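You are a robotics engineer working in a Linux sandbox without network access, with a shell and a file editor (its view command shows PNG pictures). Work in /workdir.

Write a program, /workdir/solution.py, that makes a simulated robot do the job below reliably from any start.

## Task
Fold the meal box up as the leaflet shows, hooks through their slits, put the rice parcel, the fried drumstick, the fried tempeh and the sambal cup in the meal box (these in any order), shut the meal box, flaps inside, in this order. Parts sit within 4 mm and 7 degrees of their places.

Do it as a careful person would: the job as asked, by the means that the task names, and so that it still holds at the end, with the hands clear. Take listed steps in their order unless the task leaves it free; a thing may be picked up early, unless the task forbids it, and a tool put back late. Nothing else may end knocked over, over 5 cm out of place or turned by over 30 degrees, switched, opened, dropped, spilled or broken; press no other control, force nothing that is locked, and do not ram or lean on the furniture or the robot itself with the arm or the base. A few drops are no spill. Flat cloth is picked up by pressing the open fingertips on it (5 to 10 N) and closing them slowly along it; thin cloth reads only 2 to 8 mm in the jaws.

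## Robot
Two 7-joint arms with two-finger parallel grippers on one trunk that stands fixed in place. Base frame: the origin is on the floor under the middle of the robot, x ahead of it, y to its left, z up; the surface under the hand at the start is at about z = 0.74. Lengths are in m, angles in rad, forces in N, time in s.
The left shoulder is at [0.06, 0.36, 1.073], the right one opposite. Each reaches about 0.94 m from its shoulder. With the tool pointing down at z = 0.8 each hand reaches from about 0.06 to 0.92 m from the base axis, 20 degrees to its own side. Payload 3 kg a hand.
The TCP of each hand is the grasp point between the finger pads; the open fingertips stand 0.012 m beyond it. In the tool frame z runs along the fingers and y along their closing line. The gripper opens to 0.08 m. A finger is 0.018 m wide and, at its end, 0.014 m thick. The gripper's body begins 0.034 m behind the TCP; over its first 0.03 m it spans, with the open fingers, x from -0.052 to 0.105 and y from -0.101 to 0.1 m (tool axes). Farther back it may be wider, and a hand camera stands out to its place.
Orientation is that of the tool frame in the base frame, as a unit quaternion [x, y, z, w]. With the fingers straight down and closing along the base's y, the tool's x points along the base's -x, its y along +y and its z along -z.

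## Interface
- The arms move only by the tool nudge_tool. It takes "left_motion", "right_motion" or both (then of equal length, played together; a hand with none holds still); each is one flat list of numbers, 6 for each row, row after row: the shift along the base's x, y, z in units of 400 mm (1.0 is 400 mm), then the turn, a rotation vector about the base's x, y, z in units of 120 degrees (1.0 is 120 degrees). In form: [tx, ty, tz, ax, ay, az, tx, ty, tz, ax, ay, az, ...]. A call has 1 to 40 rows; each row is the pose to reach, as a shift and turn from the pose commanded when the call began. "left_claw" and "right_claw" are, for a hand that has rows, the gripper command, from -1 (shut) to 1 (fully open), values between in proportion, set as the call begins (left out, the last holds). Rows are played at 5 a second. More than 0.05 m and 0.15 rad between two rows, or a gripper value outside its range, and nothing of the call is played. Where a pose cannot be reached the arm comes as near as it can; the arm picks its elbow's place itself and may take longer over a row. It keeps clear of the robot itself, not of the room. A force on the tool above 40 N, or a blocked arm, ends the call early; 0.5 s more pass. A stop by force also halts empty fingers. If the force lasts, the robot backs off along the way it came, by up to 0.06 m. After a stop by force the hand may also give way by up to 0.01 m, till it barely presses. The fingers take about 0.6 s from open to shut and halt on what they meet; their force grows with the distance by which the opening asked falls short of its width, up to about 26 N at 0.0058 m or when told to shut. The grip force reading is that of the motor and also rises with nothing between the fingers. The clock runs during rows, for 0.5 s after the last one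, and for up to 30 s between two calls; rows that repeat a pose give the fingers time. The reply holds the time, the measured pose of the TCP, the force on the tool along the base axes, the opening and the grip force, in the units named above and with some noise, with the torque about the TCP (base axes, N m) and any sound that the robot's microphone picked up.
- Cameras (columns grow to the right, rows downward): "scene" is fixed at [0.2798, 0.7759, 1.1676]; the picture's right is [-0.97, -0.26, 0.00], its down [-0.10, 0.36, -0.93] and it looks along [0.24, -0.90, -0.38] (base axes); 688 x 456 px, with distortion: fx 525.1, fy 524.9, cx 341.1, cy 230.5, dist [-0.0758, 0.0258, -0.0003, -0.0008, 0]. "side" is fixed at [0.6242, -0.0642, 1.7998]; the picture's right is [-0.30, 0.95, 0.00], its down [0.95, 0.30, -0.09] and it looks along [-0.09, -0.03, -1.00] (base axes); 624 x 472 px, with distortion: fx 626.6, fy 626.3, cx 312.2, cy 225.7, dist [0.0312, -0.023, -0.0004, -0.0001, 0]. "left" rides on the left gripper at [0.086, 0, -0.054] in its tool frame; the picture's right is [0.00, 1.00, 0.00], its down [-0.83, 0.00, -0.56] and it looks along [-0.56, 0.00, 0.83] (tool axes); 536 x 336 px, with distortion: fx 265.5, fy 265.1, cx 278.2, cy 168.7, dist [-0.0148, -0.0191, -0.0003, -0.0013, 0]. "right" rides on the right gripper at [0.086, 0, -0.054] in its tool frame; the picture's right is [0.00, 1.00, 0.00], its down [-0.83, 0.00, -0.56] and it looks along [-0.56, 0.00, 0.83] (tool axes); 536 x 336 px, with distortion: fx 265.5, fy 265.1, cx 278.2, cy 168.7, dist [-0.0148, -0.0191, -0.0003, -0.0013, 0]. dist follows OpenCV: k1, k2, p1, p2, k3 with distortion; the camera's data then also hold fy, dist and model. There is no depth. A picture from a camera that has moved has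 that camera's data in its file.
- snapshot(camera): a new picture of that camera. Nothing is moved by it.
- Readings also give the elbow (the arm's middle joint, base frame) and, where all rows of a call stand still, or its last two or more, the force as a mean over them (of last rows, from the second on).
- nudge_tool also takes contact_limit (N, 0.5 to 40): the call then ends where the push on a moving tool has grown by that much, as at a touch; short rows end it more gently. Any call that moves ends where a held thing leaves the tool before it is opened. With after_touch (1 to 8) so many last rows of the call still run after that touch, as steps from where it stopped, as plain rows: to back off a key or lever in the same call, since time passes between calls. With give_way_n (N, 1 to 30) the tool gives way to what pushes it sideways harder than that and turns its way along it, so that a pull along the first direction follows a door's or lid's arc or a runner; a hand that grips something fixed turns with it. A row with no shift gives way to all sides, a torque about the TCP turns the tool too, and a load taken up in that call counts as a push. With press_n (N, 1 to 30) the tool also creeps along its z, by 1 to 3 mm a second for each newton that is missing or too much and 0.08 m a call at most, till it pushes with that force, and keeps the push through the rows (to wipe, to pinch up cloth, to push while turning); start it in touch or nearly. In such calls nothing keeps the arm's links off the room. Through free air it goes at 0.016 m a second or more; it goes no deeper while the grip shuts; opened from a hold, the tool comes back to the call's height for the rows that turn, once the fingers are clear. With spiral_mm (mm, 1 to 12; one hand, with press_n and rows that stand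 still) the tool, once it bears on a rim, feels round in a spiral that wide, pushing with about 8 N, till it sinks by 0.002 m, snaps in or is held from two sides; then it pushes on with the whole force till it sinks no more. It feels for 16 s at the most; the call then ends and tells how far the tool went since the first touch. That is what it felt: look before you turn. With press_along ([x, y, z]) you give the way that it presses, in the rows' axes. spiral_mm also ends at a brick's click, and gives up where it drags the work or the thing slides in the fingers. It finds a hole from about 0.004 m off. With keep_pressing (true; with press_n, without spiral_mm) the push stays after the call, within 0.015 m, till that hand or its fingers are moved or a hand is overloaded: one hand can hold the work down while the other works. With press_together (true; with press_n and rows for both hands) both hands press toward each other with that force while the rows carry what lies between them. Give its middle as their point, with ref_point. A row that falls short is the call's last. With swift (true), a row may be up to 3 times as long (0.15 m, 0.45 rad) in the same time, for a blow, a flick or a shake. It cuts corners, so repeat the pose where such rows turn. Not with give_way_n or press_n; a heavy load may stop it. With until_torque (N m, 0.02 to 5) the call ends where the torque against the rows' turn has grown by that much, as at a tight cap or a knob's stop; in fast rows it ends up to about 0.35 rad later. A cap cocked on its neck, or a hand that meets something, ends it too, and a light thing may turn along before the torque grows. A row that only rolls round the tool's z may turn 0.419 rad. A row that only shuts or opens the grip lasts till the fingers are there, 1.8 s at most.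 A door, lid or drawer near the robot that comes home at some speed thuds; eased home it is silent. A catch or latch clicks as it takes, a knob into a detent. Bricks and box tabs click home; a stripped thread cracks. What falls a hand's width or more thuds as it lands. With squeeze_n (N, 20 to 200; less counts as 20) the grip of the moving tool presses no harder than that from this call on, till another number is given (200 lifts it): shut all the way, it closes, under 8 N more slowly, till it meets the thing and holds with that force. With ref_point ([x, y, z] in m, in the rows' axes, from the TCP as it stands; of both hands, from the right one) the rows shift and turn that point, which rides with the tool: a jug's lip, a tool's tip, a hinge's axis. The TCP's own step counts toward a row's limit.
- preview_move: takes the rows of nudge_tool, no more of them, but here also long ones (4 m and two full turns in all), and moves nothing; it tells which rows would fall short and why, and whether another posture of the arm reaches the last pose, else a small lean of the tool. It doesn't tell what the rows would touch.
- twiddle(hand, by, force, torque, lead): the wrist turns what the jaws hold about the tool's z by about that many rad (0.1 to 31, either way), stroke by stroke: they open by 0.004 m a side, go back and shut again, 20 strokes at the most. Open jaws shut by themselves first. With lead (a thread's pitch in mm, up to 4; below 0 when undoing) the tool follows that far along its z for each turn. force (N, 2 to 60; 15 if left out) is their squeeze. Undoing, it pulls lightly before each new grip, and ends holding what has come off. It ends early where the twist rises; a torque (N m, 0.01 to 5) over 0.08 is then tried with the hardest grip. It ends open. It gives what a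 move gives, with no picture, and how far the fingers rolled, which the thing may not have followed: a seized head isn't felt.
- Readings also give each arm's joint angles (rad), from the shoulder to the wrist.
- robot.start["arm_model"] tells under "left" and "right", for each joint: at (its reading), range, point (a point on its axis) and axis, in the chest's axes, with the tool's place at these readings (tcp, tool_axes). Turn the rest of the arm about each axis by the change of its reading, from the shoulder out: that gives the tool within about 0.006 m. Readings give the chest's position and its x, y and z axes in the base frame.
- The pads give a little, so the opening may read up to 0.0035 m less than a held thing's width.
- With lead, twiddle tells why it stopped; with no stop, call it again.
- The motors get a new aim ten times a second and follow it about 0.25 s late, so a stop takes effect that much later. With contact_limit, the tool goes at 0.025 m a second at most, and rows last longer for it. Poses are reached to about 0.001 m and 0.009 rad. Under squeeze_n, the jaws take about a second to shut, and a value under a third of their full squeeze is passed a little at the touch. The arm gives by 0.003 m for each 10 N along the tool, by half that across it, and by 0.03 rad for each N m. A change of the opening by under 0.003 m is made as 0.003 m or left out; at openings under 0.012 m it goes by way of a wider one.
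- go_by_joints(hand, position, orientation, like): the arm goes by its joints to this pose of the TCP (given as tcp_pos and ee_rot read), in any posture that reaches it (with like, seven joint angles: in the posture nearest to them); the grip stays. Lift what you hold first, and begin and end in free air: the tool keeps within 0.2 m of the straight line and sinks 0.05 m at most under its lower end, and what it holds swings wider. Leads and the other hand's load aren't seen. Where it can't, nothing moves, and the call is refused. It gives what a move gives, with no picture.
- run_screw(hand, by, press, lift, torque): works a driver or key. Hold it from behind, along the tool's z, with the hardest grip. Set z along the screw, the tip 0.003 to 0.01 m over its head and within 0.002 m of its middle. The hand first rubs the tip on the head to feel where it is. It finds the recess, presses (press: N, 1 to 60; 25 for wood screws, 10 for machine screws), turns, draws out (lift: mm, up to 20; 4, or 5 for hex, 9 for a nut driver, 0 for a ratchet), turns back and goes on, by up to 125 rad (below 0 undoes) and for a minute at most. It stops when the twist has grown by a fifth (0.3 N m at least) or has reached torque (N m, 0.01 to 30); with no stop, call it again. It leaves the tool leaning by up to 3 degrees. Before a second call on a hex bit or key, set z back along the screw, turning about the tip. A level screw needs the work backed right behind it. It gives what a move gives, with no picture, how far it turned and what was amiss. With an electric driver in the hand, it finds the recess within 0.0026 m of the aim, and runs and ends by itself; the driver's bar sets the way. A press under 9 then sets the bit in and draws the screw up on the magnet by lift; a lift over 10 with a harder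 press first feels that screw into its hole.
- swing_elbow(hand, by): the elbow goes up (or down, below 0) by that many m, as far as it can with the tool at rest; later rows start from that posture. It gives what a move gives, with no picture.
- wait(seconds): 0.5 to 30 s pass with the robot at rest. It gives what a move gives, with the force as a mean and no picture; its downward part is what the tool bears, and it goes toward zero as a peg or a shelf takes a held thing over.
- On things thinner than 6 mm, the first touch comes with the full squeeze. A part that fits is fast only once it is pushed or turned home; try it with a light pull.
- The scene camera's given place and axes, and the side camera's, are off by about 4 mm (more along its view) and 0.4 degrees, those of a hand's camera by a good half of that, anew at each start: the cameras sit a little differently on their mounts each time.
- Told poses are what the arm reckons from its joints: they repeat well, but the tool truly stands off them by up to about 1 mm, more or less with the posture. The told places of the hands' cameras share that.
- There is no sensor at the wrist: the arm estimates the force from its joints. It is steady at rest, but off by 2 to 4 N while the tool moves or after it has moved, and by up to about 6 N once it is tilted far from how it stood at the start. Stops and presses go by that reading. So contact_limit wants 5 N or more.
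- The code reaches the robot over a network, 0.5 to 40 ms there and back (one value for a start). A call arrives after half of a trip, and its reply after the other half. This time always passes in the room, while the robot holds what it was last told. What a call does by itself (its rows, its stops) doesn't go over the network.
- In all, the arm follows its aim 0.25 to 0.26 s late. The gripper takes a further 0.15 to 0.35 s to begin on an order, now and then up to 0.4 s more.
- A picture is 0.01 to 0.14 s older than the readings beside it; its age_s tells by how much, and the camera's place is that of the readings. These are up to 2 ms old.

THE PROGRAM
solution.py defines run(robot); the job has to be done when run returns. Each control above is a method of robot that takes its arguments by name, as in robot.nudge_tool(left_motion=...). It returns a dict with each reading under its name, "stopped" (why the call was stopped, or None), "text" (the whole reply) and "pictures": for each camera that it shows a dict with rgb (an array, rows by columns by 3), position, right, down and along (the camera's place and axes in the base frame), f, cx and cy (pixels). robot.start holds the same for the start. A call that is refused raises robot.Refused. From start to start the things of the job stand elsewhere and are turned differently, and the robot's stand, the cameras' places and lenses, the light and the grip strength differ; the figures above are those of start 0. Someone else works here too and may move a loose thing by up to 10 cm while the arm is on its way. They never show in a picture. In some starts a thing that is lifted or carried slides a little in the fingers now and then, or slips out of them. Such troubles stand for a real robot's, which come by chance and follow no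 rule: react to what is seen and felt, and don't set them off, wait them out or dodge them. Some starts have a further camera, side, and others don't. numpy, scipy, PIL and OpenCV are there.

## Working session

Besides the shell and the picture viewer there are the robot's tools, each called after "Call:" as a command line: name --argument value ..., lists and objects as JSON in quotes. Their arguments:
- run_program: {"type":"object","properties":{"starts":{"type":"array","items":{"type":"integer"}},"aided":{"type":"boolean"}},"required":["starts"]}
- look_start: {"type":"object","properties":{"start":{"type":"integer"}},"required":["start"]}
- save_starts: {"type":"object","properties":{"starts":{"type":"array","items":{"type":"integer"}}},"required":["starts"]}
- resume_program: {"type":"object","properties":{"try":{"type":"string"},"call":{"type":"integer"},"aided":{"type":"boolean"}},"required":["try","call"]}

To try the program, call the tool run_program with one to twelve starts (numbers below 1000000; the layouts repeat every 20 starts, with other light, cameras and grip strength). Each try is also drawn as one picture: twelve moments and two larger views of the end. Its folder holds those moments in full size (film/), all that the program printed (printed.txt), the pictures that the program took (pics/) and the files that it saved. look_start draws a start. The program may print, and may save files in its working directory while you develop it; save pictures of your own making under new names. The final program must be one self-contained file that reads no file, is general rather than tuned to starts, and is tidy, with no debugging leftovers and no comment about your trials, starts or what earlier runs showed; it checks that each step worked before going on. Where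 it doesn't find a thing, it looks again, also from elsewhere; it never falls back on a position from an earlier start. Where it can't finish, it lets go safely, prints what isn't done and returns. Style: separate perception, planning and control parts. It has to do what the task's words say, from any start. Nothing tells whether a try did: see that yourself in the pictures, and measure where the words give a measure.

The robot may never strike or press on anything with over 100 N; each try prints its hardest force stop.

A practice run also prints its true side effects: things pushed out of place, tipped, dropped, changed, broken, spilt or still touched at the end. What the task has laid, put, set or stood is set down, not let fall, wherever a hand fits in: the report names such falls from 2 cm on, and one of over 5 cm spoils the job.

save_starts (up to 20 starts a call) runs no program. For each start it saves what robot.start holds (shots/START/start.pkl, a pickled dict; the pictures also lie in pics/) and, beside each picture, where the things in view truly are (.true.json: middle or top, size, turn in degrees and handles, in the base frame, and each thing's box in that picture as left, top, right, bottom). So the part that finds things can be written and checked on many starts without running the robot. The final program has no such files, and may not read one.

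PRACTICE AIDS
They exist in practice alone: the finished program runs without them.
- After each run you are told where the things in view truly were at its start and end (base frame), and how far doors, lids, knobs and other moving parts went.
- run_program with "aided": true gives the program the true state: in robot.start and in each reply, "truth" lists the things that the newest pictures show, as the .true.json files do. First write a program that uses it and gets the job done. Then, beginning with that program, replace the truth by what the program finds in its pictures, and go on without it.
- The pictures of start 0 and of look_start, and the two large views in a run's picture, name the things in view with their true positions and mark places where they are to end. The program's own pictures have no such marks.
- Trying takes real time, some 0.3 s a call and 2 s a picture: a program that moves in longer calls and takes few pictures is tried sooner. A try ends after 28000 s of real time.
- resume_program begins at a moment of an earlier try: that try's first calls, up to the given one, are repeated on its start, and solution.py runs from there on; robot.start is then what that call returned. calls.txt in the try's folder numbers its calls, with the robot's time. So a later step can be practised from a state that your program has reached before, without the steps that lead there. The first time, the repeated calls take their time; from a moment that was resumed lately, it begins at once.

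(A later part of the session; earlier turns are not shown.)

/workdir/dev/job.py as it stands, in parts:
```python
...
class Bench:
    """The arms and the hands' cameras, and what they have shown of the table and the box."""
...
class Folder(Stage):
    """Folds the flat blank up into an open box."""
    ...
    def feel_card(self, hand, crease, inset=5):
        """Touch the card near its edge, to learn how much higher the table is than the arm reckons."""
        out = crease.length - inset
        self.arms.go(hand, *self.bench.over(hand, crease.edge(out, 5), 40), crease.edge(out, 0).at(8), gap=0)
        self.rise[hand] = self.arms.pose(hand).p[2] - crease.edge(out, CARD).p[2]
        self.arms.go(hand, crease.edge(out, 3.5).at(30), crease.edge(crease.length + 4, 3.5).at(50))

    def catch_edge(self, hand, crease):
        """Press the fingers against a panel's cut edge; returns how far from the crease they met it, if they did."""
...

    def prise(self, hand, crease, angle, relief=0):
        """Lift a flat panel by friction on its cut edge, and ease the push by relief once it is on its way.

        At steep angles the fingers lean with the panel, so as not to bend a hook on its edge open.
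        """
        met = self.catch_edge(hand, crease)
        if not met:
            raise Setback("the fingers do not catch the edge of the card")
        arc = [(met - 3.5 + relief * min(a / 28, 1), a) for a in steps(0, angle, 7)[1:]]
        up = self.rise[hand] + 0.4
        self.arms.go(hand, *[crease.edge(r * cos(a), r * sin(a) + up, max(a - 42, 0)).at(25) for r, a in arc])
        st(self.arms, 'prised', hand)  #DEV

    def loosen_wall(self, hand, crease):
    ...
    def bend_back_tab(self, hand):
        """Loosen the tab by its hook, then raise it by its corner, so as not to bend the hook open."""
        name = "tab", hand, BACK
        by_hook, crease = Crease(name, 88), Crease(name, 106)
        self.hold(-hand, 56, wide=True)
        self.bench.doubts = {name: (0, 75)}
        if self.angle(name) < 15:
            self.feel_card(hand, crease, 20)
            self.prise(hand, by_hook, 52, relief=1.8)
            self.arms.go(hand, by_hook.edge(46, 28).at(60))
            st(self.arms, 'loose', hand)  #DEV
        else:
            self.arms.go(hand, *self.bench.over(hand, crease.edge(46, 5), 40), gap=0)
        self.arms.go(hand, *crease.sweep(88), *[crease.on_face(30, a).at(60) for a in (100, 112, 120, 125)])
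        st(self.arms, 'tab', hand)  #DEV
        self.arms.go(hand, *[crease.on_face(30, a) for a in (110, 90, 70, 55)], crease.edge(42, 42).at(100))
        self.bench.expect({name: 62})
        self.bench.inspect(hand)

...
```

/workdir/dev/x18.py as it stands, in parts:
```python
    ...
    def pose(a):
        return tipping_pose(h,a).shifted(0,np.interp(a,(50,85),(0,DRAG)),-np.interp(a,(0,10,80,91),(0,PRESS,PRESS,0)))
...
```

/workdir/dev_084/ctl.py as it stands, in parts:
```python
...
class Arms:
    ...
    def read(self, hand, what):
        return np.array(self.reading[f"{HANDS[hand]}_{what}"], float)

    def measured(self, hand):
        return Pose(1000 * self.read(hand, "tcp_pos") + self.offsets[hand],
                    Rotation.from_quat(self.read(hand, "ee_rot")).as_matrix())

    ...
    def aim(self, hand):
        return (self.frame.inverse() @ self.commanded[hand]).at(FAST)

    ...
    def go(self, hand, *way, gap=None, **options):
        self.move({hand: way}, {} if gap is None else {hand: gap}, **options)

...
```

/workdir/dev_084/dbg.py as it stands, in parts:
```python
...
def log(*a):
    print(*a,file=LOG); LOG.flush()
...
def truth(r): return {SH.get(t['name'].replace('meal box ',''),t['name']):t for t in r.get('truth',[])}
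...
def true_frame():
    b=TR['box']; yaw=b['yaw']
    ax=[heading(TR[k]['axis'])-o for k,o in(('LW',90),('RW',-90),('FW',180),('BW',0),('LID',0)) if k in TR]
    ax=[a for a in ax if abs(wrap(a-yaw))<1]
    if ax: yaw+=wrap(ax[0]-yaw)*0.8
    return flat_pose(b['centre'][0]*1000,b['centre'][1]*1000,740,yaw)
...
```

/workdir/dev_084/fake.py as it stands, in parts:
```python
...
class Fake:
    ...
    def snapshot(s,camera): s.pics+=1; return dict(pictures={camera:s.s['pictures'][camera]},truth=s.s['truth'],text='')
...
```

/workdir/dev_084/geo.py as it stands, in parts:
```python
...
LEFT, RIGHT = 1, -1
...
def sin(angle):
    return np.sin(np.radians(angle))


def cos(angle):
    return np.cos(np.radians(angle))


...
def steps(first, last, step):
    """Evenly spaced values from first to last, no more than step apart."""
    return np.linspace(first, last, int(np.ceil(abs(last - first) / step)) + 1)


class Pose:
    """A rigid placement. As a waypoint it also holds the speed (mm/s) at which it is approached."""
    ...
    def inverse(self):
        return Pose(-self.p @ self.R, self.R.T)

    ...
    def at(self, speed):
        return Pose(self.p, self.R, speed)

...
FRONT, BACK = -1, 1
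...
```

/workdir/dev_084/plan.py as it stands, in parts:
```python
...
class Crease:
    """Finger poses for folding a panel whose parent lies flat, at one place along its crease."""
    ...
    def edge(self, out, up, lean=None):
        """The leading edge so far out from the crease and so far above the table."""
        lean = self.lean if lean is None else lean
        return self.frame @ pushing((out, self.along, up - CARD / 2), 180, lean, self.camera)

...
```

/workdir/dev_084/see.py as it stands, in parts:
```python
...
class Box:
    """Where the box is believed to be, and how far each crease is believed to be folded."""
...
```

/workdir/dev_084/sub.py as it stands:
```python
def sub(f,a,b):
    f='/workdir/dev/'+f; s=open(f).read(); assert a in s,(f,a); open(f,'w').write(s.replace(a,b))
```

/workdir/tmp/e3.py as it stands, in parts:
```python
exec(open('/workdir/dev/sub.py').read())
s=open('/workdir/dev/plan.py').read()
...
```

```bash
cd /workdir && cat dev/ctl.py && grep -n "class Crease" -A48 dev/plan.py && grep -n "def folding_place" -A10 dev/plan.py && grep -n "def st\b\|def st(" -A12 dev/dbg.py && grep -n "def true_frame" -A8 dev/dbg.py
```

```text
# ======================================================================================
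# Control
# ======================================================================================

class Setback(Exception):
    """A move was cut short, or a check showed that a step has not worked."""


class Arms:
    """Plays waypoints, given in a movable work frame, on both arms."""

    def __init__(self, robot):
        self.robot = robot
        self.frame = Pose((0, 0, TABLE))
        self.reading = robot.wait(seconds=0.5)
        self.offsets = {hand: np.zeros(3) for hand in HANDS}
        self.commanded = {hand: self.measured(hand) for hand in HANDS}
        self.clicks = 0
        self.still = True

    def read(self, hand, what):
        return np.array(self.reading[f"{HANDS[hand]}_{what}"], float)

    def measured(self, hand):
        return Pose(1000 * self.read(hand, "tcp_pos") + self.offsets[hand],
                    Rotation.from_quat(self.read(hand, "ee_rot")).as_matrix())

    def correct(self, hand, by):
        """Take it from now on that a hand stands so far from where its arm reckons."""
        self.offsets[hand] += by
        self.commanded[hand] = self.commanded[hand].shifted(*by)

    def pose(self, hand):
        return self.frame.inverse() @ self.measured(hand)

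    def aim(self, hand):
        return (self.frame.inverse() @ self.commanded[hand]).at(FAST)

    def gap(self, hand):
        return 1000 * float(self.read(hand, "finger_gap"))

    def wait(self, seconds):
        self.reading = self.robot.wait(seconds=float(np.clip(seconds, 0.5, 30)))
        self.still = True

    def go(self, hand, *way, gap=None, **options):
        self.move({hand: way}, {} if gap is None else {hand: gap}, **options)

    def pinch(self, hand):
        """Shut the fingers on a piece of card."""
        self.go(hand, gap=0)
        st(self, f'pinched {self.gap(hand):.2f}', hand)  #DEV
        if not 0.3 < self.gap(hand) < 6:
            raise Setback("the fingers have missed the card")

    def move(self, ways, gaps=None, carrying=False, **options):
        """Move the hands together along their waypoints, with their openings set at the outset."""
        paths = {hand: interpolate(hand, self.commanded[hand], [self.frame @ pose for pose in way])
                 for hand, way in ways.items()}
        count = max(map(len, paths.values()))
        paths = {hand: path + path[-1:] * (count - len(path)) for hand, path in paths.items()}
        standing, done = dict(self.commanded), 0
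        while done < count:
            stop = self.play({hand: path[done:done + 40] for hand, path in paths.items()}, gaps or {}, options)
            if not stop:
                done += 40
            elif "left the tool" not in stop and "contact_limit" in options:
                return
            elif "left the tool" in stop and not carrying:
                # Two open fingers on the card count as holding it, so that letting go of it stops the move.
                done += int(re.search(r"row (\d+)", stop)[1]) - 1
                paths = {hand: paths.get(hand, [standing[hand]] * count) for hand in HANDS}
            else:
                raise Setback(f"a move was {stop}")

    def play(self, paths, gaps, options):
        """One call of the robot; returns why it was stopped, if it was."""
        call = dict(options)
        for hand, path in paths.items():
            origin, rows = self.commanded[hand], []
            for pose in path:
                rows += list((pose.p - origin.p) / 400)
                rows += list(Rotation.from_matrix(pose.R @ origin.R.T).as_rotvec() / np.radians(120))
            call[f"{HANDS[hand]}_motion"] = [float(value) for value in rows]
            if hand in gaps:
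                call[f"{HANDS[hand]}_claw"] = float(np.clip(gaps[hand] / 40 - 1, -1, 1))
        try:
            self.reading = self.robot.nudge_tool(**call)
        except self.robot.Refused as refusal:
            raise Setback(f"a move was refused: {refusal}")
        self.still = False
        self.clicks += self.reading["text"].count("click")
        trace_text(self)  #DEV
        if self.reading["stopped"]:
            self.commanded = {hand: self.measured(hand) for hand in HANDS}
            return self.reading["stopped"]
        self.commanded.update({hand: path[-1] for hand, path in paths.items()})
        short = [hand for hand in paths if f"{HANDS[hand]} hand out of reach" in self.reading["text"]]
        if short:
            log('SHORT', [(h, self.aim(h).p, self.pose(h).p, self.reading[HANDS[h] + '_joint angles']) for h in short])  #DEV
            self.commanded.update({hand: self.measured(hand) for hand in short})
            raise Setback("an arm fell short of its pose")

    def go_by_joints(self, hand, pose, like):
        """In free air: to a pose in the base frame, in the posture nearest to these joint angles."""
        try:
            self.reading = self.robot.go_by_joints(
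                hand=HANDS[hand], position=((pose.p - self.offsets[hand]) / 1000).tolist(),
                orientation=Rotation.from_matrix(pose.R).as_quat().tolist(), like=like.tolist())
        except self.robot.Refused as refusal:
            raise Setback(f"a move was refused: {refusal}")
        self.still = False
        trace_text(self)  #DEV
        self.commanded[hand] = pose
        if self.reading["stopped"] or np.linalg.norm(self.measured(hand).p - pose.p) > 3:
            self.commanded = {each: self.measured(each) for each in HANDS}
            raise Setback("an arm fell short of its pose")

    def settle(self, hand, spread):
        """In free air: swing the elbow out or in, till the third joint leads the first by spread."""
        for _ in range(3):
            joints = self.read(hand, "joint angles")
            lack = spread - (joints[2] - joints[0])
            if abs(lack) < 0.3:
                break
            self.go_by_joints(hand, self.commanded[hand], joints + 0.6 * lack * vec(-1, 0, 1, 0, 0, 0, 0))
159:class Crease:
160-    """Finger poses for folding a panel whose parent lies flat, at one place along its crease."""
161-
162-    def __init__(self, name, place, lean=0, camera=-1):
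163-        panel = PANELS[name]
164-        self.frame, self.length, self.lean, self.camera = panel.crease, panel.length, lean, camera
165-        self.along = place * np.sum(panel.crease.R[:, 1])
166-
167-    def edge(self, out, up, lean=None):
168-        """The leading edge so far out from the crease and so far above the table."""
169-        lean = self.lean if lean is None else lean
170-        return self.frame @ pushing((out, self.along, up - CARD / 2), 180, lean, self.camera)
171-
172-    def on_face(self, radius, angle, rise=0, lean=None):
173-        """The leading edge on the outer face of the panel folded to angle."""
174-        half = CARD / 2
175-        return self.edge(radius * cos(angle) + half * sin(angle),
176-                         radius * sin(angle) - half * cos(angle) + half + rise, lean)
177-
178-    def sweep(self, last):
179-        """The way of a finger that gets under a loosened panel and raises it to the last angle."""
180-        low = 4 + 2 * FINGER_HALF_WIDTH * sin(max(-self.lean, 0))
181-        arc = [self.edge(self.length * cos(a) + 1, max(self.length * sin(a) - 11, low)) for a in steps(14, last, 11)]
182-        return [pose.at(100) for pose in [self.edge(self.length + 5, low)] + arc]
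183-
184-
185-def wing_crease(table, frame, side):
186-    """A wing's crease, at a place that is well beyond the table's edge."""
187-    return Crease(("wing", side), np.clip(frame.apply((125 * side, 0, 0))[0] - table.edge + 28, 160, 195), 15)
188-
189-
190-def corner_pose(side, angle, slack, deeper=0):
191-    """One open finger behind the front wall and the other on its tab, folded to angle."""
192-    gap, radius, height = 60, 27, 34
193-    along, normal = vec(side * cos(angle), sin(angle)), vec(side * sin(angle), -cos(angle))
194-    on_tab = vec(side * 90.3, -58) + radius * along + (CARD / 2 - deeper) * normal
195-    wall_y = -58 - CARD / 2 - slack
196-    on_wall = vec(on_tab[0] - side * np.sqrt(gap ** 2 - (on_tab[1] - wall_y) ** 2), wall_y)
197-    return pushing((*(on_tab + on_wall) / 2, height), heading(on_tab - on_wall) + 90 * side, -10, 1)
198-
199-
200-def tipping_pose(hand, angle, clear=0):
201-    """The grip on a side wall, or so far clear of it, with the box rolled about the crease of its back wall."""
202-    axes = hand_axes(-90, 45)
203-    return PANELS["floor"].fold(angle) @ Pose(vec(87.5 * hand, -4, 46 + clear) - axes @ (0, 0, TIP), axes)
204-
205-
206-def tipped_tab_pose(hand, deeper):
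207-    """One of the open fingers on a back tab while the box lies on its back wall."""
111:def folding_place(table):
112-    """The lid hangs over the table's edge but the hooks do not, and the fingers have room round the blank."""
113-    outline = vec(*[(share * np.interp(y, (-145, -95, -15), (140, 170, 175)), y)
114-                    for share in steps(-1, 1, 0.25) for y in steps(-145, 100, 16)])
115-    return roomiest(table, outline, 90, (table.edge + np.clip(520 - table.edge, 115, 130), 0), inset=100)
116-
117-
118-def tipping_place(table, frame):
119-    """Far enough from the table's edge for the back wall to bear on the table."""
120-    return frame.shifted(max(table.edge + 115 - frame.p[0], 0))
121-
18:def st(A,tag,*hs):
19-    T=truth(A.reading); b=T.get('box')
20-    new={k:T[k]['now'] for k in sorted(T) if abs(T[k].get('now',0)-SEEN.get(k,0))>0.7}
21-    log(tag,A.reading['time'],*[f"{HANDS[h][0]}{A.pose(h).p-A.aim(h).p} F{(A.read(h,'contact_force')@A.frame.R).round()}" for h in hs],
22-        f"| {A.frame.inverse().apply(1000*vec(*b['centre'])).round()} {wrap(b['yaw']-A.frame.yaw):.0f} t{b['tilt']}" if b else '',' '.join(f"{k}={v:g}" for k,v in new.items()))
23-    SEEN.update(new)
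24-def js(A): log([(A.reading[n+'_joint angles'],A.reading[n+'_elbow']) for n in HANDS.values()])
25-LR={1:'R',-1:'L'}; FB={-1:'F',1:'B'}
26-TN={'lid':'LID','tuck':'TF','floor':'ROLL'}
27-for s_ in(1,-1):
28-    TN['side',s_]=LR[s_]+'W'; TN['wing',s_]=LR[s_]+'WG'; TN['wall',s_]=FB[s_]+'W'
29-    for e_ in(1,-1): TN['tab',s_,e_]=FB[e_]+LR[s_]+'T'; TN['hook',s_,e_]=FB[e_]+LR[s_]+'H'
30-LOOKS=open('looks.txt','w'); VIEWS=[]; TR={}
35:def true_frame():
36-    b=TR['box']; yaw=b['yaw']
37-    ax=[heading(TR[k]['axis'])-o for k,o in(('LW',90),('RW',-90),('FW',180),('BW',0),('LID',0)) if k in TR]
38-    ax=[a for a in ax if abs(wrap(a-yaw))<1]
39-    if ax: yaw+=wrap(ax[0]-yaw)*0.8
40-    return flat_pose(b['centre'][0]*1000,b['centre'][1]*1000,740,yaw)
41-def bz(b): return b and (b.frame.p.tolist(),float(b.frame.yaw),{k:float(v) for k,v in b.angles.items()})
42-def trace_look(J,views,box,scans):
43-    rec=dict(views=VIEWS[-len(views):],prior=bz(J.box),box=bz(box),scans=scans,mounts={h:pz(m) for h,m in J.mounts.items()})
```

```bash
cd /workdir && cat > dev/x21.py <<'EOF'
def run(robot):
    B=Bench(robot); A=B.arms
    for c in('scene','right','left'): TR.update(truth(robot.snapshot(camera=c)))
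    F=true_frame(); A.frame=F; h=RIGHT
    name='tab',h,BACK
    by_hook,crease=Crease(name,88),Crease(name,106)
    G=A.measured(h)@crease.edge(crease.length+4,3.5).inverse()
    E=A.pose(h).p-crease.edge(crease.length+4,3.5).p
    log('err at tab',E,'yaw',G.yaw-F.yaw)
    A.frame=F@Pose((E[0],E[1],0))
    B.box=Box(A.frame,B.box.angles)
    J=Folder(B)
    J.feel_card(h,crease,20); log('rise',J.rise)
    met=J.catch_edge(h,by_hook)
    up=J.rise[h]+0.4
    for a in steps(0,52,7)[1:]:
        r=met-3.5+1.8*min(a/28,1)
        A.go(h,by_hook.edge(r*cos(a),r*sin(a)+up,max(a-42,0)).at(25))
        T={}
        for c in('scene',): T.update(truth(robot.snapshot(camera=c)))
        log(round(a),A.pose(h).p-A.aim(h).p,(A.read(h,'contact_force')@A.frame.R),{k:T[k]['now'] for k in('BLH','BLT') if k in T})
    A.go(h,by_hook.edge(46,28).at(60))
    T=truth(robot.snapshot(camera='scene'))
    log({k:T[k]['now'] for k in('BLH','BLT') if k in T})
EOF
python3 dev/mk.py x21.py && grep -n "def pushing" -A12 dev/plan.py
```

```text
77:def pushing(point, azimuth, lean=0, camera=-1):
78-    """The fingers' leading edge at point, pushing toward azimuth with their narrow faces.
79-
80-    A positive lean puts the wrist ahead of the fingertips. The camera leads (+1) or trails (-1).
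81-    """
82-    axes = hand_axes(azimuth + 90 - 90 * camera, camera * lean)
83-    return Pose(vec(*point) - axes @ (FINGER_HALF_WIDTH * camera, 0, TIP), axes)
84-
85-
86-def lookout(side, height=260, out=170):
87-    return Pose((out * side, 0, height), hand_axes(outward(side), 10))
88-
89-
```

Call:
resume_program --try "084_start317" --call 122 --aided true

```text
start 317: the program ran to its end; ended at 246 s after 25 calls; force stops 0; side effects: meal box is still touched; meal box back is still touched; picture: runs/088_start317/film.png
truly, at the start (base frame, m): meal box middle [0.619, -0.055, 0.741], turned -1.0 degrees; rice parcel middle [0.709, -0.362, 0.76], turned -121.0 degrees; meal box inside top [0.619, -0.055, 0.741], turned -1.0 degrees; fried drumstick middle [0.664, 0.415, 0.759], turned -153.0 degrees; fried tempeh middle [0.617, 0.494, 0.753], turned -167.0 degrees; sambal cup middle [0.625, -0.319, 0.757], turned -117.0 degrees; meal box tuck flap middle [0.624, 0.189, 0.741], turned to 0.0 degrees (shut 90.0, open 0.0); meal box lid middle [0.623, 0.118, 0.741], turned to -0.0 degrees (shut 90.0, open 0.0); meal box left lid wing middle [0.527, 0.12, 0.741], turned to 0.0 degrees (shut 90.0, open 0.0); meal box front wall middle [0.618, -0.142, 0.741], turned to -0.0 degrees (shut 90.0, open 0.0); pink tray middle [0.674, -0.344, 0.746], turned -117.0 degrees; meal box front left corner tab middle [0.509, -0.138, 0.741], turned to 0.0 degrees (shut 90.0, open 0.0); meal box right lid wing middle [0.718, 0.116, 0.741], turned to 0.0 degrees (shut 90.0, open 0.0); meal box front left hook middle [0.483, -0.128, 0.741], turned to 0.0 degrees (shut 90.0, open 0.0); meal box front right corner tab middle [0.726, -0.142, 0.741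], turned to 0.0 degrees (shut 90.0, open 0.0); yellow tray middle [0.642, 0.434, 0.746], turned -161.0 degrees
truly, at the end (base frame, m): meal box middle [0.564, 0.001, 0.741], turned 87.0 degrees; rice parcel middle [0.709, -0.362, 0.76], turned -121.0 degrees; fried drumstick middle [0.664, 0.415, 0.759], turned -153.0 degrees; fried tempeh middle [0.617, 0.494, 0.753], turned -167.0 degrees; sambal cup middle [0.625, -0.319, 0.757], turned -117.0 degrees; meal box back left hook middle [0.481, -0.12, 0.761], turned to 90.3 degrees (shut 90.0, open 0.0); meal box back left corner tab middle [0.473, -0.102, 0.748], turned to 22.4 degrees (shut 90.0, open 0.0); meal box back right corner tab middle [0.484, 0.114, 0.741], turned to 0.3 degrees (shut 90.0, open 0.0); meal box back wall middle [0.477, 0.005, 0.741], turned to -0.0 degrees (shut 90.0, open 0.0); meal box right wall middle [0.568, 0.087, 0.77], turned to 93.1 degrees (shut 90.0, open 0.0); meal box back right hook middle [0.495, 0.14, 0.741], turned to -0.0 degrees (shut 90.0, open 0.0); meal box left lid wing middle [0.386, -0.084, 0.747], turned to 36.1 degrees (shut 90.0, open 0.0); meal box left wall middle [0.559, -0.087, 0.77], turned to 90.7 degrees (shut 90.0, open 0.0); meal box right lid wing middle [0.396, 0.105, 0.741], turned to 1.4 degrees (shut 90.0, open 0.0); meal box lid middle [0.391, 0.01, 0.741], turned to 0.5 degrees (shut 90.0, open 0.0); meal box front right corner tab middle [0.655, 0.105, 0.741], turned to 0.2 degrees (shut 90.0, open 0.0)
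truly, parts that move: meal box tuck flap turns from 90 (shut) to 0 (open) degrees: 0 at the start, 0 to 0 on the way, 0 at the end; meal box lid turns from 90 (shut) to 0 (open) degrees: -0 at the start, -0 to 0.5 on the way, 0.5 at the end; meal box left lid wing turns from 90 (shut) to 0 (open) degrees: 0 at the start, 0 to 36.1 on the way, 36.1 at the end; meal box front wall turns from 90 (shut) to 0 (open) degrees: -0 at the start, -0 to -0 on the way, -0 at the end; meal box front left corner tab turns from 90 (shut) to 0 (open) degrees: 0 at the start, 0 to 0 on the way, 0 at the end; meal box right lid wing turns from 90 (shut) to 0 (open) degrees: 0 at the start, 0 to 1.5 on the way, 1.4 at the end; meal box front left hook turns from 90 (shut) to 0 (open) degrees: 0 at the start, 0 to 0 on the way, 0 at the end; meal box front right corner tab turns from 90 (shut) to 0 (open) degrees: 0 at the start, 0 to 0.2 on the way, 0.2 at the end
```

```bash
cd /workdir && cat runs/088_start317/log.txt | cut -c1-200
```

```text
err at tab [0.8 2.  0.1] yaw -0.3508462745673313
rise {1: 0.5, -1: np.float64(0.20000000000004547)}
caught up 0.6 aim 0.6 du -0.2 238.0 r[-3.8 -0.2  0.2] F[-9.  0.  3.] | [-1. -2.  1.] -0 t0 BLH=119.1 LW=90.7 LWG=36.1 RW=93.1 RWG=1.4
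6 [-3.  -0.2  0.1] [-8.4 -0.6  1.3] {'BLH': 115.9, 'BLT': 5.4}
13 [-2.9 -0.1  0.1] [-7.2  1.2  1.5] {'BLH': 114.8, 'BLT': 11.8}
20 [-2.3 -0.2  0.1] [-6.9 -0.2  2.3] {'BLH': 114.8, 'BLT': 18.1}
26 [-1.9 -0.2  0.4] [-4.3  1.   1.9] {'BLH': 114.2, 'BLT': 25.0}
32 [-1.6 -0.2  0.8] [-5.6  1.3  3.9] {'BLH': 112.9, 'BLT': 31.8}
39 [-1.6 -0.4  1.1] [-5.4  1.7  4.8] {'BLH': 111.3, 'BLT': 38.4}
46 [-1.4 -0.2  1.6] [-3.   0.   3.3] {'BLH': 106.1, 'BLT': 45.3}
52 [-1.1 -0.2  1.4] [-5.7  1.4  6.9] {'BLH': 103.3, 'BLT': 52.1}
{'BLH': 90.3, 'BLT': 22.4}
```

```bash
cd /workdir && python3 dev/mk.py x20.py
```

```text
(no output)
```

Call:
resume_program --try "084_start317" --call 123 --aided true

```text
start 317: the program ran to its end; ended at 235 s after 4 calls; force stops 0; side effects: meal box is still touched; meal box back is still touched; meal box back left tab is still touched; meal box back left hook is still touched; picture: runs/089_start317/film.png
truly, at the start (base frame, m): meal box middle [0.619, -0.055, 0.741], turned -1.0 degrees; rice parcel middle [0.709, -0.362, 0.76], turned -121.0 degrees; meal box inside top [0.619, -0.055, 0.741], turned -1.0 degrees; fried drumstick middle [0.664, 0.415, 0.759], turned -153.0 degrees; fried tempeh middle [0.617, 0.494, 0.753], turned -167.0 degrees; sambal cup middle [0.625, -0.319, 0.757], turned -117.0 degrees; meal box tuck flap middle [0.624, 0.189, 0.741], turned to 0.0 degrees (shut 90.0, open 0.0); meal box lid middle [0.623, 0.118, 0.741], turned to -0.0 degrees (shut 90.0, open 0.0); meal box left lid wing middle [0.527, 0.12, 0.741], turned to 0.0 degrees (shut 90.0, open 0.0); meal box front wall middle [0.618, -0.142, 0.741], turned to -0.0 degrees (shut 90.0, open 0.0); pink tray middle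 [0.674, -0.344, 0.746], turned -117.0 degrees; meal box front left corner tab middle [0.509, -0.138, 0.741], turned to 0.0 degrees (shut 90.0, open 0.0); meal box right lid wing middle [0.718, 0.116, 0.741], turned to 0.0 degrees (shut 90.0, open 0.0); meal box front left hook middle [0.483, -0.128, 0.741], turned to 0.0 degrees (shut 90.0, open 0.0); meal box front right corner tab middle [0.726, -0.142, 0.741], turned to 0.0 degrees (shut 90.0, open 0.0); yellow tray middle [0.642, 0.434, 0.746], turned -161.0 degrees
truly, at the end (base frame, m): meal box middle [0.564, 0.001, 0.741], turned 87.0 degrees; rice parcel middle [0.709, -0.362, 0.76], turned -121.0 degrees; fried drumstick middle [0.664, 0.415, 0.759], turned -153.0 degrees; fried tempeh middle [0.617, 0.494, 0.753], turned -167.0 degrees; sambal cup middle [0.625, -0.319, 0.757], turned -117.0 degrees; meal box back left hook middle [0.481, -0.123, 0.745], turned to 119.4 degrees (shut 90.0, open 0.0); meal box back left corner tab middle [0.472, -0.103, 0.741], turned to 0.5 degrees (shut 90.0, open 0.0); meal box back right corner tab middle [0.484, 0.114, 0.741], turned to 0.3 degrees (shut 90.0, open 0.0); meal box back wall middle [0.477, 0.005, 0.741], turned to -0.0 degrees (shut 90.0, open 0.0); meal box right wall middle [0.568, 0.087, 0.77], turned to 93.1 degrees (shut 90.0, open 0.0); meal box back right hook middle [0.495, 0.14, 0.741], turned to -0.0 degrees (shut 90.0, open 0.0); meal box left lid wing middle [0.386, -0.084, 0.747], turned to 36.1 degrees (shut 90.0, open 0.0); meal box left wall middle [0.559, -0.087, 0.77], turned to 90.7 degrees (shut 90.0, open 0.0); meal box right lid wing middle [0.396, 0.105, 0.741], turned to 1.4 degrees (shut 90.0, open 0.0); meal box lid middle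 [0.391, 0.01, 0.741], turned to 0.5 degrees (shut 90.0, open 0.0); meal box front right corner tab middle [0.655, 0.105, 0.741], turned to 0.2 degrees (shut 90.0, open 0.0)
truly, parts that move: meal box tuck flap turns from 90 (shut) to 0 (open) degrees: 0 at the start, 0 to 0 on the way, 0 at the end; meal box lid turns from 90 (shut) to 0 (open) degrees: -0 at the start, -0 to 0.5 on the way, 0.5 at the end; meal box left lid wing turns from 90 (shut) to 0 (open) degrees: 0 at the start, 0 to 36.1 on the way, 36.1 at the end; meal box front wall turns from 90 (shut) to 0 (open) degrees: -0 at the start, -0 to -0 on the way, -0 at the end; meal box front left corner tab turns from 90 (shut) to 0 (open) degrees: 0 at the start, 0 to 0 on the way, 0 at the end; meal box right lid wing turns from 90 (shut) to 0 (open) degrees: 0 at the start, 0 to 1.5 on the way, 1.4 at the end; meal box front left hook turns from 90 (shut) to 0 (open) degrees: 0 at the start, 0 to 0 on the way, 0 at the end; meal box front right corner tab turns from 90 (shut) to 0 (open) degrees: 0 at the start, 0 to 0.2 on the way, 0.2 at the end
{'BLH': 119.4, 'BLT': 0.5} [-138.3   89.9   12.1] [564.   1. 740.] 87.1100758191106
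```

Call:
resume_program --try "084_start317" --call 124 --aided true

```text
start 317: the program ran to its end; ended at 237 s after 4 calls; force stops 0; side effects: meal box is still touched; meal box back is still touched; meal box back left tab is still touched; picture: runs/090_start317/film.png
truly, at the start (base frame, m): meal box middle [0.619, -0.055, 0.741], turned -1.0 degrees; rice parcel middle [0.709, -0.362, 0.76], turned -121.0 degrees; meal box inside top [0.619, -0.055, 0.741], turned -1.0 degrees; fried drumstick middle [0.664, 0.415, 0.759], turned -153.0 degrees; fried tempeh middle [0.617, 0.494, 0.753], turned -167.0 degrees; sambal cup middle [0.625, -0.319, 0.757], turned -117.0 degrees; meal box tuck flap middle [0.624, 0.189, 0.741], turned to 0.0 degrees (shut 90.0, open 0.0); meal box lid middle [0.623, 0.118, 0.741], turned to -0.0 degrees (shut 90.0, open 0.0); meal box left lid wing middle [0.527, 0.12, 0.741], turned to 0.0 degrees (shut 90.0, open 0.0); meal box front wall middle [0.618, -0.142, 0.741], turned to -0.0 degrees (shut 90.0, open 0.0); pink tray middle [0.674, -0.344, 0.746], turned -117.0 degrees; meal box front left corner tab middle [0.509, -0.138, 0.741], turned to 0.0 degrees (shut 90.0, open 0.0); meal box right lid wing middle [0.718, 0.116, 0.741], turned to 0.0 degrees (shut 90.0, open 0.0); meal box front left hook middle [0.483, -0.128, 0.741], turned to 0.0 degrees (shut 90.0, open 0.0); meal box front right corner tab middle [0.726, -0.142, 0.741], turned to 0.0 degrees (shut 90.0, open 0.0); yellow tray middle [0.642, 0.434, 0.746], turned -161.0 degrees
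truly, at the end (base frame, m): meal box middle [0.564, 0.001, 0.741], turned 87.0 degrees; rice parcel middle [0.709, -0.362, 0.76], turned -121.0 degrees; fried drumstick middle [0.664, 0.415, 0.759], turned -153.0 degrees; fried tempeh middle [0.617, 0.494, 0.753], turned -167.0 degrees; sambal cup middle [0.625, -0.319, 0.757], turned -117.0 degrees; meal box back left hook middle [0.482, -0.103, 0.777], turned to 83.7 degrees (shut 90.0, open 0.0); meal box back left corner tab middle [0.473, -0.095, 0.756], turned to 56.9 degrees (shut 90.0, open 0.0); meal box back right corner tab middle [0.484, 0.114, 0.741], turned to 0.3 degrees (shut 90.0, open 0.0); meal box back wall middle [0.477, 0.005, 0.741], turned to -0.0 degrees (shut 90.0, open 0.0); meal box right wall middle [0.568, 0.087, 0.77], turned to 93.1 degrees (shut 90.0, open 0.0); meal box back right hook middle [0.495, 0.14, 0.741], turned to -0.0 degrees (shut 90.0, open 0.0); meal box left lid wing middle [0.386, -0.084, 0.747], turned to 36.1 degrees (shut 90.0, open 0.0); meal box left wall middle [0.559, -0.087, 0.77], turned to 90.7 degrees (shut 90.0, open 0.0); meal box right lid wing middle [0.396, 0.105, 0.741], turned to 1.4 degrees (shut 90.0, open 0.0); meal box lid middle [0.391, 0.01, 0.741], turned to 0.5 degrees (shut 90.0, open 0.0); meal box front right corner tab middle [0.655, 0.105, 0.741], turned to 0.2 degrees (shut 90.0, open 0.0)
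truly, parts that move: meal box tuck flap turns from 90 (shut) to 0 (open) degrees: 0 at the start, 0 to 0 on the way, 0 at the end; meal box lid turns from 90 (shut) to 0 (open) degrees: -0 at the start, -0 to 0.5 on the way, 0.5 at the end; meal box left lid wing turns from 90 (shut) to 0 (open) degrees: 0 at the start, 0 to 36.1 on the way, 36.1 at the end; meal box front wall turns from 90 (shut) to 0 (open) degrees: -0 at the start, -0 to -0 on the way, -0 at the end; meal box front left corner tab turns from 90 (shut) to 0 (open) degrees: 0 at the start, 0 to 0 on the way, 0 at the end; meal box right lid wing turns from 90 (shut) to 0 (open) degrees: 0 at the start, 0 to 1.5 on the way, 1.4 at the end; meal box front left hook turns from 90 (shut) to 0 (open) degrees: 0 at the start, 0 to 0 on the way, 0 at the end; meal box front right corner tab turns from 90 (shut) to 0 (open) degrees: 0 at the start, 0 to 0.2 on the way, 0.2 at the end
{'BLH': 83.7, 'BLT': 56.9} [-119.2   89.8   44.2] [564.   1. 740.] 87.1100758191106
```

```bash
cd /workdir && python3 - <<'EOF'
exec(open('dev/sub.py').read())
sub('job.py','def prise(self, hand, crease, angle, relief=0):','def prise(self, hand, crease, angle, relief=0, lean=0):')
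sub('job.py','At steep angles the fingers lean with the panel, so as not to bend a hook on its edge open.','Toward the end the fingers lean with the panel, as an edge that slides up them has its hook rolled open.')
sub('job.py','''        arc = [(met - 3.5 + relief * min(a / 28, 1), a) for a in steps(0, angle, 7)[1:]]
        up = self.rise[hand] + 0.4
        self.arms.go(hand, *[crease.edge(r * cos(a), r * sin(a) + up, max(a - 42, 0)).at(25) for r, a in arc])
''','''        arc = [(met - 3.5 + relief * min(a / 28, 1), a) for a in steps(0, angle, 7)[1:]]
        up = self.rise[hand] + 0.4
        way = [crease.edge(r * cos(a), r * sin(a) + up, max(a - angle + lean, 0)).at(25) for r, a in arc]
        self.arms.go(hand, *way)
''')
sub('job.py','self.prise(hand, by_hook, 52, relief=1.8)','self.prise(hand, by_hook, 52, relief=1.8, lean=16)')
EOF
python3 dev/mk.py && sed -n 1,25p dev/ksim.py | cut -c1-180 && timeout 500 python3 dev/ksim.py 2 9 15 17 19 2>&1 | tail -40 | cut -c1-220
```

```text
"""ksim.py [-v] [-b] layouts... : the whole flow with ideal vision and min-norm IK; reports kinematic trouble"""
import sys,os,json,numpy as np,collections
sys.path[:0]=['/workdir','/workdir/dev']; os.chdir('/workdir/tmp')
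import solution as S, kin
from solution import Pose,vec,Rotation,HANDS,flat_pose,cv2,ndimage
from scipy.spatial import ConvexHull
LAY=json.load(open('/workdir/dev/layouts.json'))
def slab(rows): return np.array([(x,y,12-h) for h,x0,x1,y0,y1 in rows for x in(x0,x1) for y in(y0,y1)],float)
BODY={k:ConvexHull(v).equations for k,v in dict(palm=slab([(45.5,-16,16,-95,95),(52,-19.5,19.5,-98,98),(60,-21,21,-101,101),(100,-29,29,-101,101),(115,-31,31,-85,85)]),
  bulge=slab([(57.5,-52.5,0,-16,16),(92,-52.5,0,-16,16)]),cam=slab([(59,84,94,-13,13),(76,70,107,-13,13),(92,78,100,-13,13)]),rod=slab([(66,78,86,-7,7),(80,10,86,-7,7),(100,10,30,-
def fill(o):
    return np.array([(x,y,.75) for x in S.steps(o[:,0].min(),o[:,0].max(),7) for y in S.steps(o[:,1].min(),o[:,1].max(),7) if cv2.pointPolygonTest(o.astype('f4'),(x,y),True)>-.5])
PTS=[fill(p.outline) for p in S.PANELS.values()]; PN=np.concatenate([[i]*len(p) for i,p in enumerate(PTS)]); PTS=np.vstack(PTS)
class Fake:
    class Refused(Exception): pass
    def __init__(s):
        s.q={1:vec(0.197,-0.182,0.101,2.361,0.023,0.96,0.283),-1:vec(0.117,-0.415,0.131,2.52,0.061,1.033,0.206)}
        s.P={h:Pose(*kin.fk(h,s.q[h])[:2]) for h in HANDS}; s.gap={1:80,-1:80}; s.t=0; s.task=0; s.W={}; s.C={h:kin.capsules(h,s.q[h]) for h in HANDS}; s.B=None
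        for p in s.P.values(): p.R=Rotation.from_matrix(p.R).as_matrix()
    def r(s):
        o=dict(time=round(s.t,1),text='time: 0\nheard: click',stopped=None)
        for h,n in HANDS.items(): o.update({n+'_tcp_pos':s.P[h].p/1000,n+'_ee_rot':Rotation.from_matrix(s.P[h].R).as_quat(),n+'_finger_gap':s.gap[h]/1000,n+'_joint angles':s.q[h].r
        return o
    def note(s,k,v,info=''):
        if v<s.W.get((s.task,k),(9e9,))[0]: s.W[s.task,k]=v,f'{info} t{s.t:.0f}'
L2 e440 at [555.   0.] slides 2 t694
    26 arms -3.00 (22, 5, 6) t683
L9 e340 at [470.   0.] slides 1 t662
    26 arms -3.00 (22, 5, 6) t651
L15 e440 at [ 540. -150.] slides 2 t701
    13 arms -2.00 (23, 4, 3) t342; lreach -1.00 [582. -62. 824.] t378
    26 arms -3.00 (22, 5, 6) t692
L17 e440 at [555.   0.] slides 1 t669
    19 llim -0.07 q7=2.03 t525
    26 arms -3.00 (22, 5, 6) t659
L19 e390 at [515. -15.] slides 2 t702
    26 arms -3.00 (22, 5, 6) t691
```

```bash
cd /workdir && python3 dev/fake.py 10 2>&1 | tail -3 | cut -c1-200; python3 dev/fin.py && python3 -m pyflakes solution.py 2>&1 | head; python3 -c "import ast;ast.parse(open('solution.py').read())" && diff solution.py sol_084.py; cp solution.py sol_091.py; rm -rf dev_091; cp -r dev dev_091
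```

```text
The meal box is folded, filled and shut.
calls 337 pics 122 time 772.7
unused [] 1869 lines
python3.13: No module named pyflakes
1368c1368
<     def prise(self, hand, crease, angle, relief=0, lean=0):
---
>     def prise(self, hand, crease, angle, relief=0):
1371c1371
<         Toward the end the fingers lean with the panel, as an edge that slides up them has its hook rolled open.
---
>         At steep angles the fingers lean with the panel, so as not to bend a hook on its edge open.
1378,1379c1378
<         way = [crease.edge(r * cos(a), r * sin(a) + up, max(a - angle + lean, 0)).at(25) for r, a in arc]
<         self.arms.go(hand, *way)
---
>         self.arms.go(hand, *[crease.edge(r * cos(a), r * sin(a) + up, max(a - 42, 0)).at(25) for r, a in arc])
1448c1447
<             self.prise(hand, by_hook, 52, relief=1.8, lean=16)
---
>             self.prise(hand, by_hook, 52, relief=1.8)
1496,1498c1495
<         self.arms.go(hand, *way, carrying=True, contact_limit=20)
<         if self.arms.reading["stopped"]:
<             raise Setback("the box has slid in the fingers")
---
>         self.arms.go(hand, *way, carrying=True)
```

Call:
run_program --starts '[320,321,322,323,329,332,333,335,336,337,338,339]'

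```text
start 320: the program ran to its end; ended at 840 s after 508 calls; force stops 0; side effects: none; picture: runs/091_start320/film.png
truly, at the start (base frame, m): meal box middle [0.578, -0.066, 0.741], turned 86.0 degrees; rice parcel middle [0.56, -0.395, 0.76], turned 132.0 degrees; meal box inside top [0.578, -0.066, 0.741], turned 86.0 degrees; fried drumstick middle [0.51, 0.307, 0.759], turned 94.0 degrees; fried tempeh middle [0.601, 0.321, 0.753], turned 80.0 degrees; sambal cup middle [0.626, -0.327, 0.757], turned 136.0 degrees; meal box left wall middle [0.57, -0.183, 0.741], turned to 0.0 degrees (shut 90.0, open 0.0); meal box front left hook middle [0.645, -0.206, 0.741], turned to 0.0 degrees (shut 90.0, open 0.0); meal box back left hook middle [0.493, -0.196, 0.741], turned to 0.0 degrees (shut 90.0, open 0.0); meal box back right hook middle [0.511, 0.074, 0.741], turned to 0.0 degrees (shut 90.0, open 0.0); yellow tray middle [0.536, 0.32, 0.746], turned 86.0 degrees; meal box right wall middle [0.586, 0.051, 0.741], turned to 0.0 degrees (shut 90.0, open 0.0); meal box front left corner tab middle [0.656, -0.181, 0.741], turned to 0.0 degrees (shut 90.0, open 0.0); meal box back left corner tab middle [0.486, -0.169, 0.741], turned to 0.0 degrees (shut 90.0, open 0.0); meal box front right hook middle [0.663, 0.063, 0.741], turned to 0.0 degrees (shut 90.0, open 0.0); meal box back right corner tab middle [0.5, 0.048, 0.741], turned to 0.0 degrees (shut 90.0, open 0.0)
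truly, at the end (base frame, m): meal box middle [0.449, -0.003, 0.741], turned -88.0 degrees; rice parcel middle [0.467, -0.051, 0.757], turned 86.0 degrees; meal box inside top [0.449, -0.003, 0.741], turned -88.0 degrees; fried drumstick middle [0.454, 0.049, 0.756], turned 76.0 degrees; fried tempeh middle [0.473, -0.003, 0.75], turned -178.0 degrees; sambal cup middle [0.418, -0.012, 0.754], turned 119.0 degrees; meal box left lid wing middle [0.449, 0.083, 0.788], turned to 92.7 degrees (shut 90.0, open 0.0); meal box right lid wing middle [0.454, -0.088, 0.788], turned to 93.0 degrees (shut 90.0, open 0.0); meal box left wall middle [0.447, 0.086, 0.77], turned to 89.6 degrees (shut 90.0, open 0.0); meal box right wall middle [0.452, -0.091, 0.77], turned to 89.6 degrees (shut 90.0, open 0.0); meal box back left corner tab middle [0.487, 0.089, 0.768], turned to 89.8 degrees (shut 90.0, open 0.0); meal box back right corner tab middle [0.492, -0.092, 0.768], turned to 89.7 degrees (shut 90.0, open 0.0); meal box front left corner tab middle [0.407, 0.087, 0.768], turned to 89.6 degrees (shut 90.0, open 0.0); meal box front right corner tab middle [0.412, -0.094, 0.768], turned to 89.6 degrees (shut 90.0, open 0.0); meal box back right hook middle [0.47, -0.087, 0.76], turned to 90.1 degrees (shut 90.0, open 0.0); meal box front left hook middle [0.428, 0.082, 0.759], turned to 89.8 degrees (shut 90.0, open 0.0)
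truly, parts that move: meal box left wall turns from 90 (shut) to 0 (open) degrees: 0 at the start, 0 to 168 on the way, 89.6 at the end; meal box front left hook turns from 90 (shut) to 0 (open) degrees: 0 at the start, -0.1 to 172 on the way, 89.8 at the end; meal box back left hook turns from 90 (shut) to 0 (open) degrees: 0 at the start, -0.2 to 172 on the way, 90.3 at the end; meal box back right hook turns from 90 (shut) to 0 (open) degrees: 0 at the start, -0.1 to 172 on the way, 90.1 at the end; meal box right wall turns from 90 (shut) to 0 (open) degrees: 0 at the start, 0 to 168.1 on the way, 89.6 at the end; meal box front left corner tab turns from 90 (shut) to 0 (open) degrees: 0 at the start, -0.2 to 90.7 on the way, 89.6 at the end; meal box back left corner tab turns from 90 (shut) to 0 (open) degrees: 0 at the start, -0.2 to 123.3 on the way, 89.8 at the end; meal box front right hook turns from 90 (shut) to 0 (open) degrees: 0 at the start, -0.1 to 172 on the way, 89.9 at the end
The meal box is folded, filled and shut.

start 321: the program ran to its end; ended at 857 s after 511 calls; force stops 0; side effects: none; picture: runs/091_start321/film.png
truly, at the start (base frame, m): meal box middle [0.61, -0.162, 0.741], turned 81.0 degrees; rice parcel middle [0.618, -0.412, 0.76], turned -103.0 degrees; meal box inside top [0.61, -0.162, 0.741], turned 81.0 degrees; fried drumstick middle [0.562, 0.283, 0.759], turned -87.0 degrees; fried tempeh middle [0.471, 0.272, 0.753], turned -101.0 degrees; sambal cup middle [0.525, -0.398, 0.757], turned -99.0 degrees; meal box left lid wing middle [0.424, -0.229, 0.741], turned to 0.0 degrees (shut 90.0, open 0.0); meal box back left corner tab middle [0.508, -0.256, 0.741], turned to 0.0 degrees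 (shut 90.0, open 0.0); meal box back left hook middle [0.513, -0.283, 0.741], turned to 0.0 degrees (shut 90.0, open 0.0); meal box lid middle [0.439, -0.134, 0.741], turned to -0.0 degrees (shut 90.0, open 0.0); meal box back wall middle [0.524, -0.148, 0.741], turned to -0.0 degrees (shut 90.0, open 0.0); meal box left wall middle [0.591, -0.278, 0.741], turned to 0.0 degrees (shut 90.0, open 0.0); meal box tuck flap middle [0.369, -0.123, 0.741], turned to 0.0 degrees (shut 90.0, open 0.0); yellow tray middle [0.536, 0.271, 0.746], turned -95.0 degrees; pink tray middle [0.579, -0.406, 0.746], turned -99.0 degrees; meal box front left hook middle [0.663, -0.308, 0.741], turned to 0.0 degrees (shut 90.0, open 0.0)
truly, at the end (base frame, m): meal box middle [0.458, -0.004, 0.741], turned -88.0 degrees; rice parcel middle [0.477, -0.053, 0.757], turned -93.0 degrees; meal box inside top [0.458, -0.004, 0.741], turned -88.0 degrees; fried drumstick middle [0.459, 0.045, 0.756], turned 74.0 degrees; fried tempeh middle [0.49, -0.004, 0.75], turned 2.0 degrees; sambal cup middle [0.434, -0.012, 0.754], turned -113.0 degrees; meal box right lid wing middle [0.463, -0.089, 0.789], turned to 93.5 degrees (shut 90.0, open 0.0); meal box left lid wing middle [0.458, 0.081, 0.789], turned to 92.2 degrees (shut 90.0, open 0.0); meal box right wall middle [0.461, -0.093, 0.77], turned to 89.6 degrees (shut 90.0, open 0.0); meal box left wall middle [0.456, 0.084, 0.77], turned to 89.7 degrees (shut 90.0, open 0.0); meal box back right corner tab middle [0.501, -0.093, 0.768], turned to 89.7 degrees (shut 90.0, open 0.0); meal box back left corner tab middle [0.496, 0.087, 0.768], turned to 89.7 degrees (shut 90.0, open 0.0); meal box front right corner tab middle [0.421, -0.096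, 0.768], turned to 89.6 degrees (shut 90.0, open 0.0); meal box front left corner tab middle [0.416, 0.085, 0.768], turned to 89.6 degrees (shut 90.0, open 0.0); meal box back right hook middle [0.48, -0.089, 0.759], turned to 89.7 degrees (shut 90.0, open 0.0); meal box front right hook middle [0.443, -0.09, 0.759], turned to 89.7 degrees (shut 90.0, open 0.0)
truly, parts that move: meal box left lid wing turns from 90 (shut) to 0 (open) degrees: 0 at the start, -0.1 to 172 on the way, 92.2 at the end; meal box back left corner tab turns from 90 (shut) to 0 (open) degrees: 0 at the start, -0.2 to 125.9 on the way, 89.7 at the end; meal box back left hook turns from 90 (shut) to 0 (open) degrees: 0 at the start, -0.2 to 172 on the way, 90.2 at the end; meal box lid turns from 90 (shut) to 0 (open) degrees: -0 at the start, -2.8 to 90.6 on the way, 90.6 at the end; meal box back wall turns from 90 (shut) to 0 (open) degrees: -0 at the start, -0 to 90.5 on the way, 88.8 at the end; meal box left wall turns from 90 (shut) to 0 (open) degrees: 0 at the start, 0 to 168.2 on the way, 89.7 at the end; meal box tuck flap turns from 90 (shut) to 0 (open) degrees: 0 at the start, -0.4 to 107.4 on the way, 86.8 at the end; meal box front left hook turns from 90 (shut) to 0 (open) degrees: 0 at the start, -0.1 to 172 on the way, 90.3 at the end
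The meal box is folded, filled and shut.

start 322: the program ran to its end; ended at 1193 s after 691 calls; force stops 0; side effects: none; picture: runs/091_start322/film.png
truly, at the start (base frame, m): meal box middle [0.573, -0.093, 0.741], turned -97.0 degrees; rice parcel middle [0.581, -0.472, 0.76], turned 44.0 degrees; meal box inside top [0.573, -0.093, 0.741], turned -97.0 degrees; fried drumstick middle [0.711, 0.249, 0.759], turned 64.0 degrees; fried tempeh middle [0.797, 0.216, 0.753], turned 50.0 degrees; sambal cup middle [0.652, -0.536, 0.757], turned 48.0 degrees; meal box front left hook middle [0.515, 0.051, 0.741], turned to 0.0 degrees (shut 90.0, open 0.0); meal box front left corner tab middle [0.503, 0.026, 0.741], turned to 0.0 degrees (shut 90.0, open 0.0); meal box left wall middle [0.588, 0.023, 0.741], turned to 0.0 degrees (shut 90.0, open 0.0); meal box front wall middle [0.487, -0.082, 0.741], turned to -0.0 degrees (shut 90.0, open 0.0); meal box back left hook middle [0.666, 0.031, 0.741], turned to 0.0 degrees (shut 90.0, open 0.0); meal box back left corner tab middle [0.672, 0.004, 0.741], turned to 0.0 degrees (shut 90.0, open 0.0); meal box right wall middle [0.558, -0.21, 0.741], turned to 0.0 degrees (shut 90.0, open 0.0); meal box back right hook middle [0.632, -0.237, 0.741], turned to 0.0 degrees (shut 90.0, open 0.0); meal box front right hook middle [0.481, -0.218, 0.741], turned to 0.0 degrees (shut 90.0, open 0.0); meal box back right corner tab middle [0.644, -0.212, 0.741], turned to 0.0 degrees (shut 90.0, open 0.0)
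truly, at the end (base frame, m): meal box middle [0.613, 0.0, 0.741], turned -91.0 degrees; rice parcel middle [0.626, -0.051, 0.757], turned 80.0 degrees; meal box inside top [0.613, 0.0, 0.741], turned -91.0 degrees; fried drumstick middle [0.619, 0.051, 0.756], turned 69.0 degrees; fried tempeh middle [0.641, -0.002, 0.75], turned -3.0 degrees; sambal cup middle [0.585, -0.006, 0.754], turned 37.0 degrees; meal box left lid wing middle [0.638, 0.085, 0.843], turned to 92.6 degrees (shut 90.0, open 0.0); meal box right lid wing middle [0.634, -0.086, 0.843], turned to 93.2 degrees (shut 90.0, open 0.0); meal box tuck flap middle [0.606, 0.0, 0.906], turned to 26.9 degrees (shut 90.0, open 0.0); meal box lid middle [0.645, -0.001, 0.848], turned to 30.0 degrees (shut 90.0, open 0.0); meal box left wall middle [0.615, 0.088, 0.77], turned to 89.6 degrees (shut 90.0, open 0.0); meal box back left corner tab middle [0.655, 0.089, 0.768], turned to 89.5 degrees (shut 90.0, open 0.0); meal box right wall middle [0.611, -0.088, 0.77], turned to 89.9 degrees (shut 90.0, open 0.0); meal box front left corner tab middle [0.575, 0.091, 0.768], turned to 89.1 degrees (shut 90.0, open 0.0); meal box front right corner tab middle [0.571, -0.09, 0.768], turned to 89.4 degrees (shut 90.0, open 0.0); meal box back right corner tab middle [0.651, -0.091, 0.768], turned to 89.4 degrees (shut 90.0, open 0.0)
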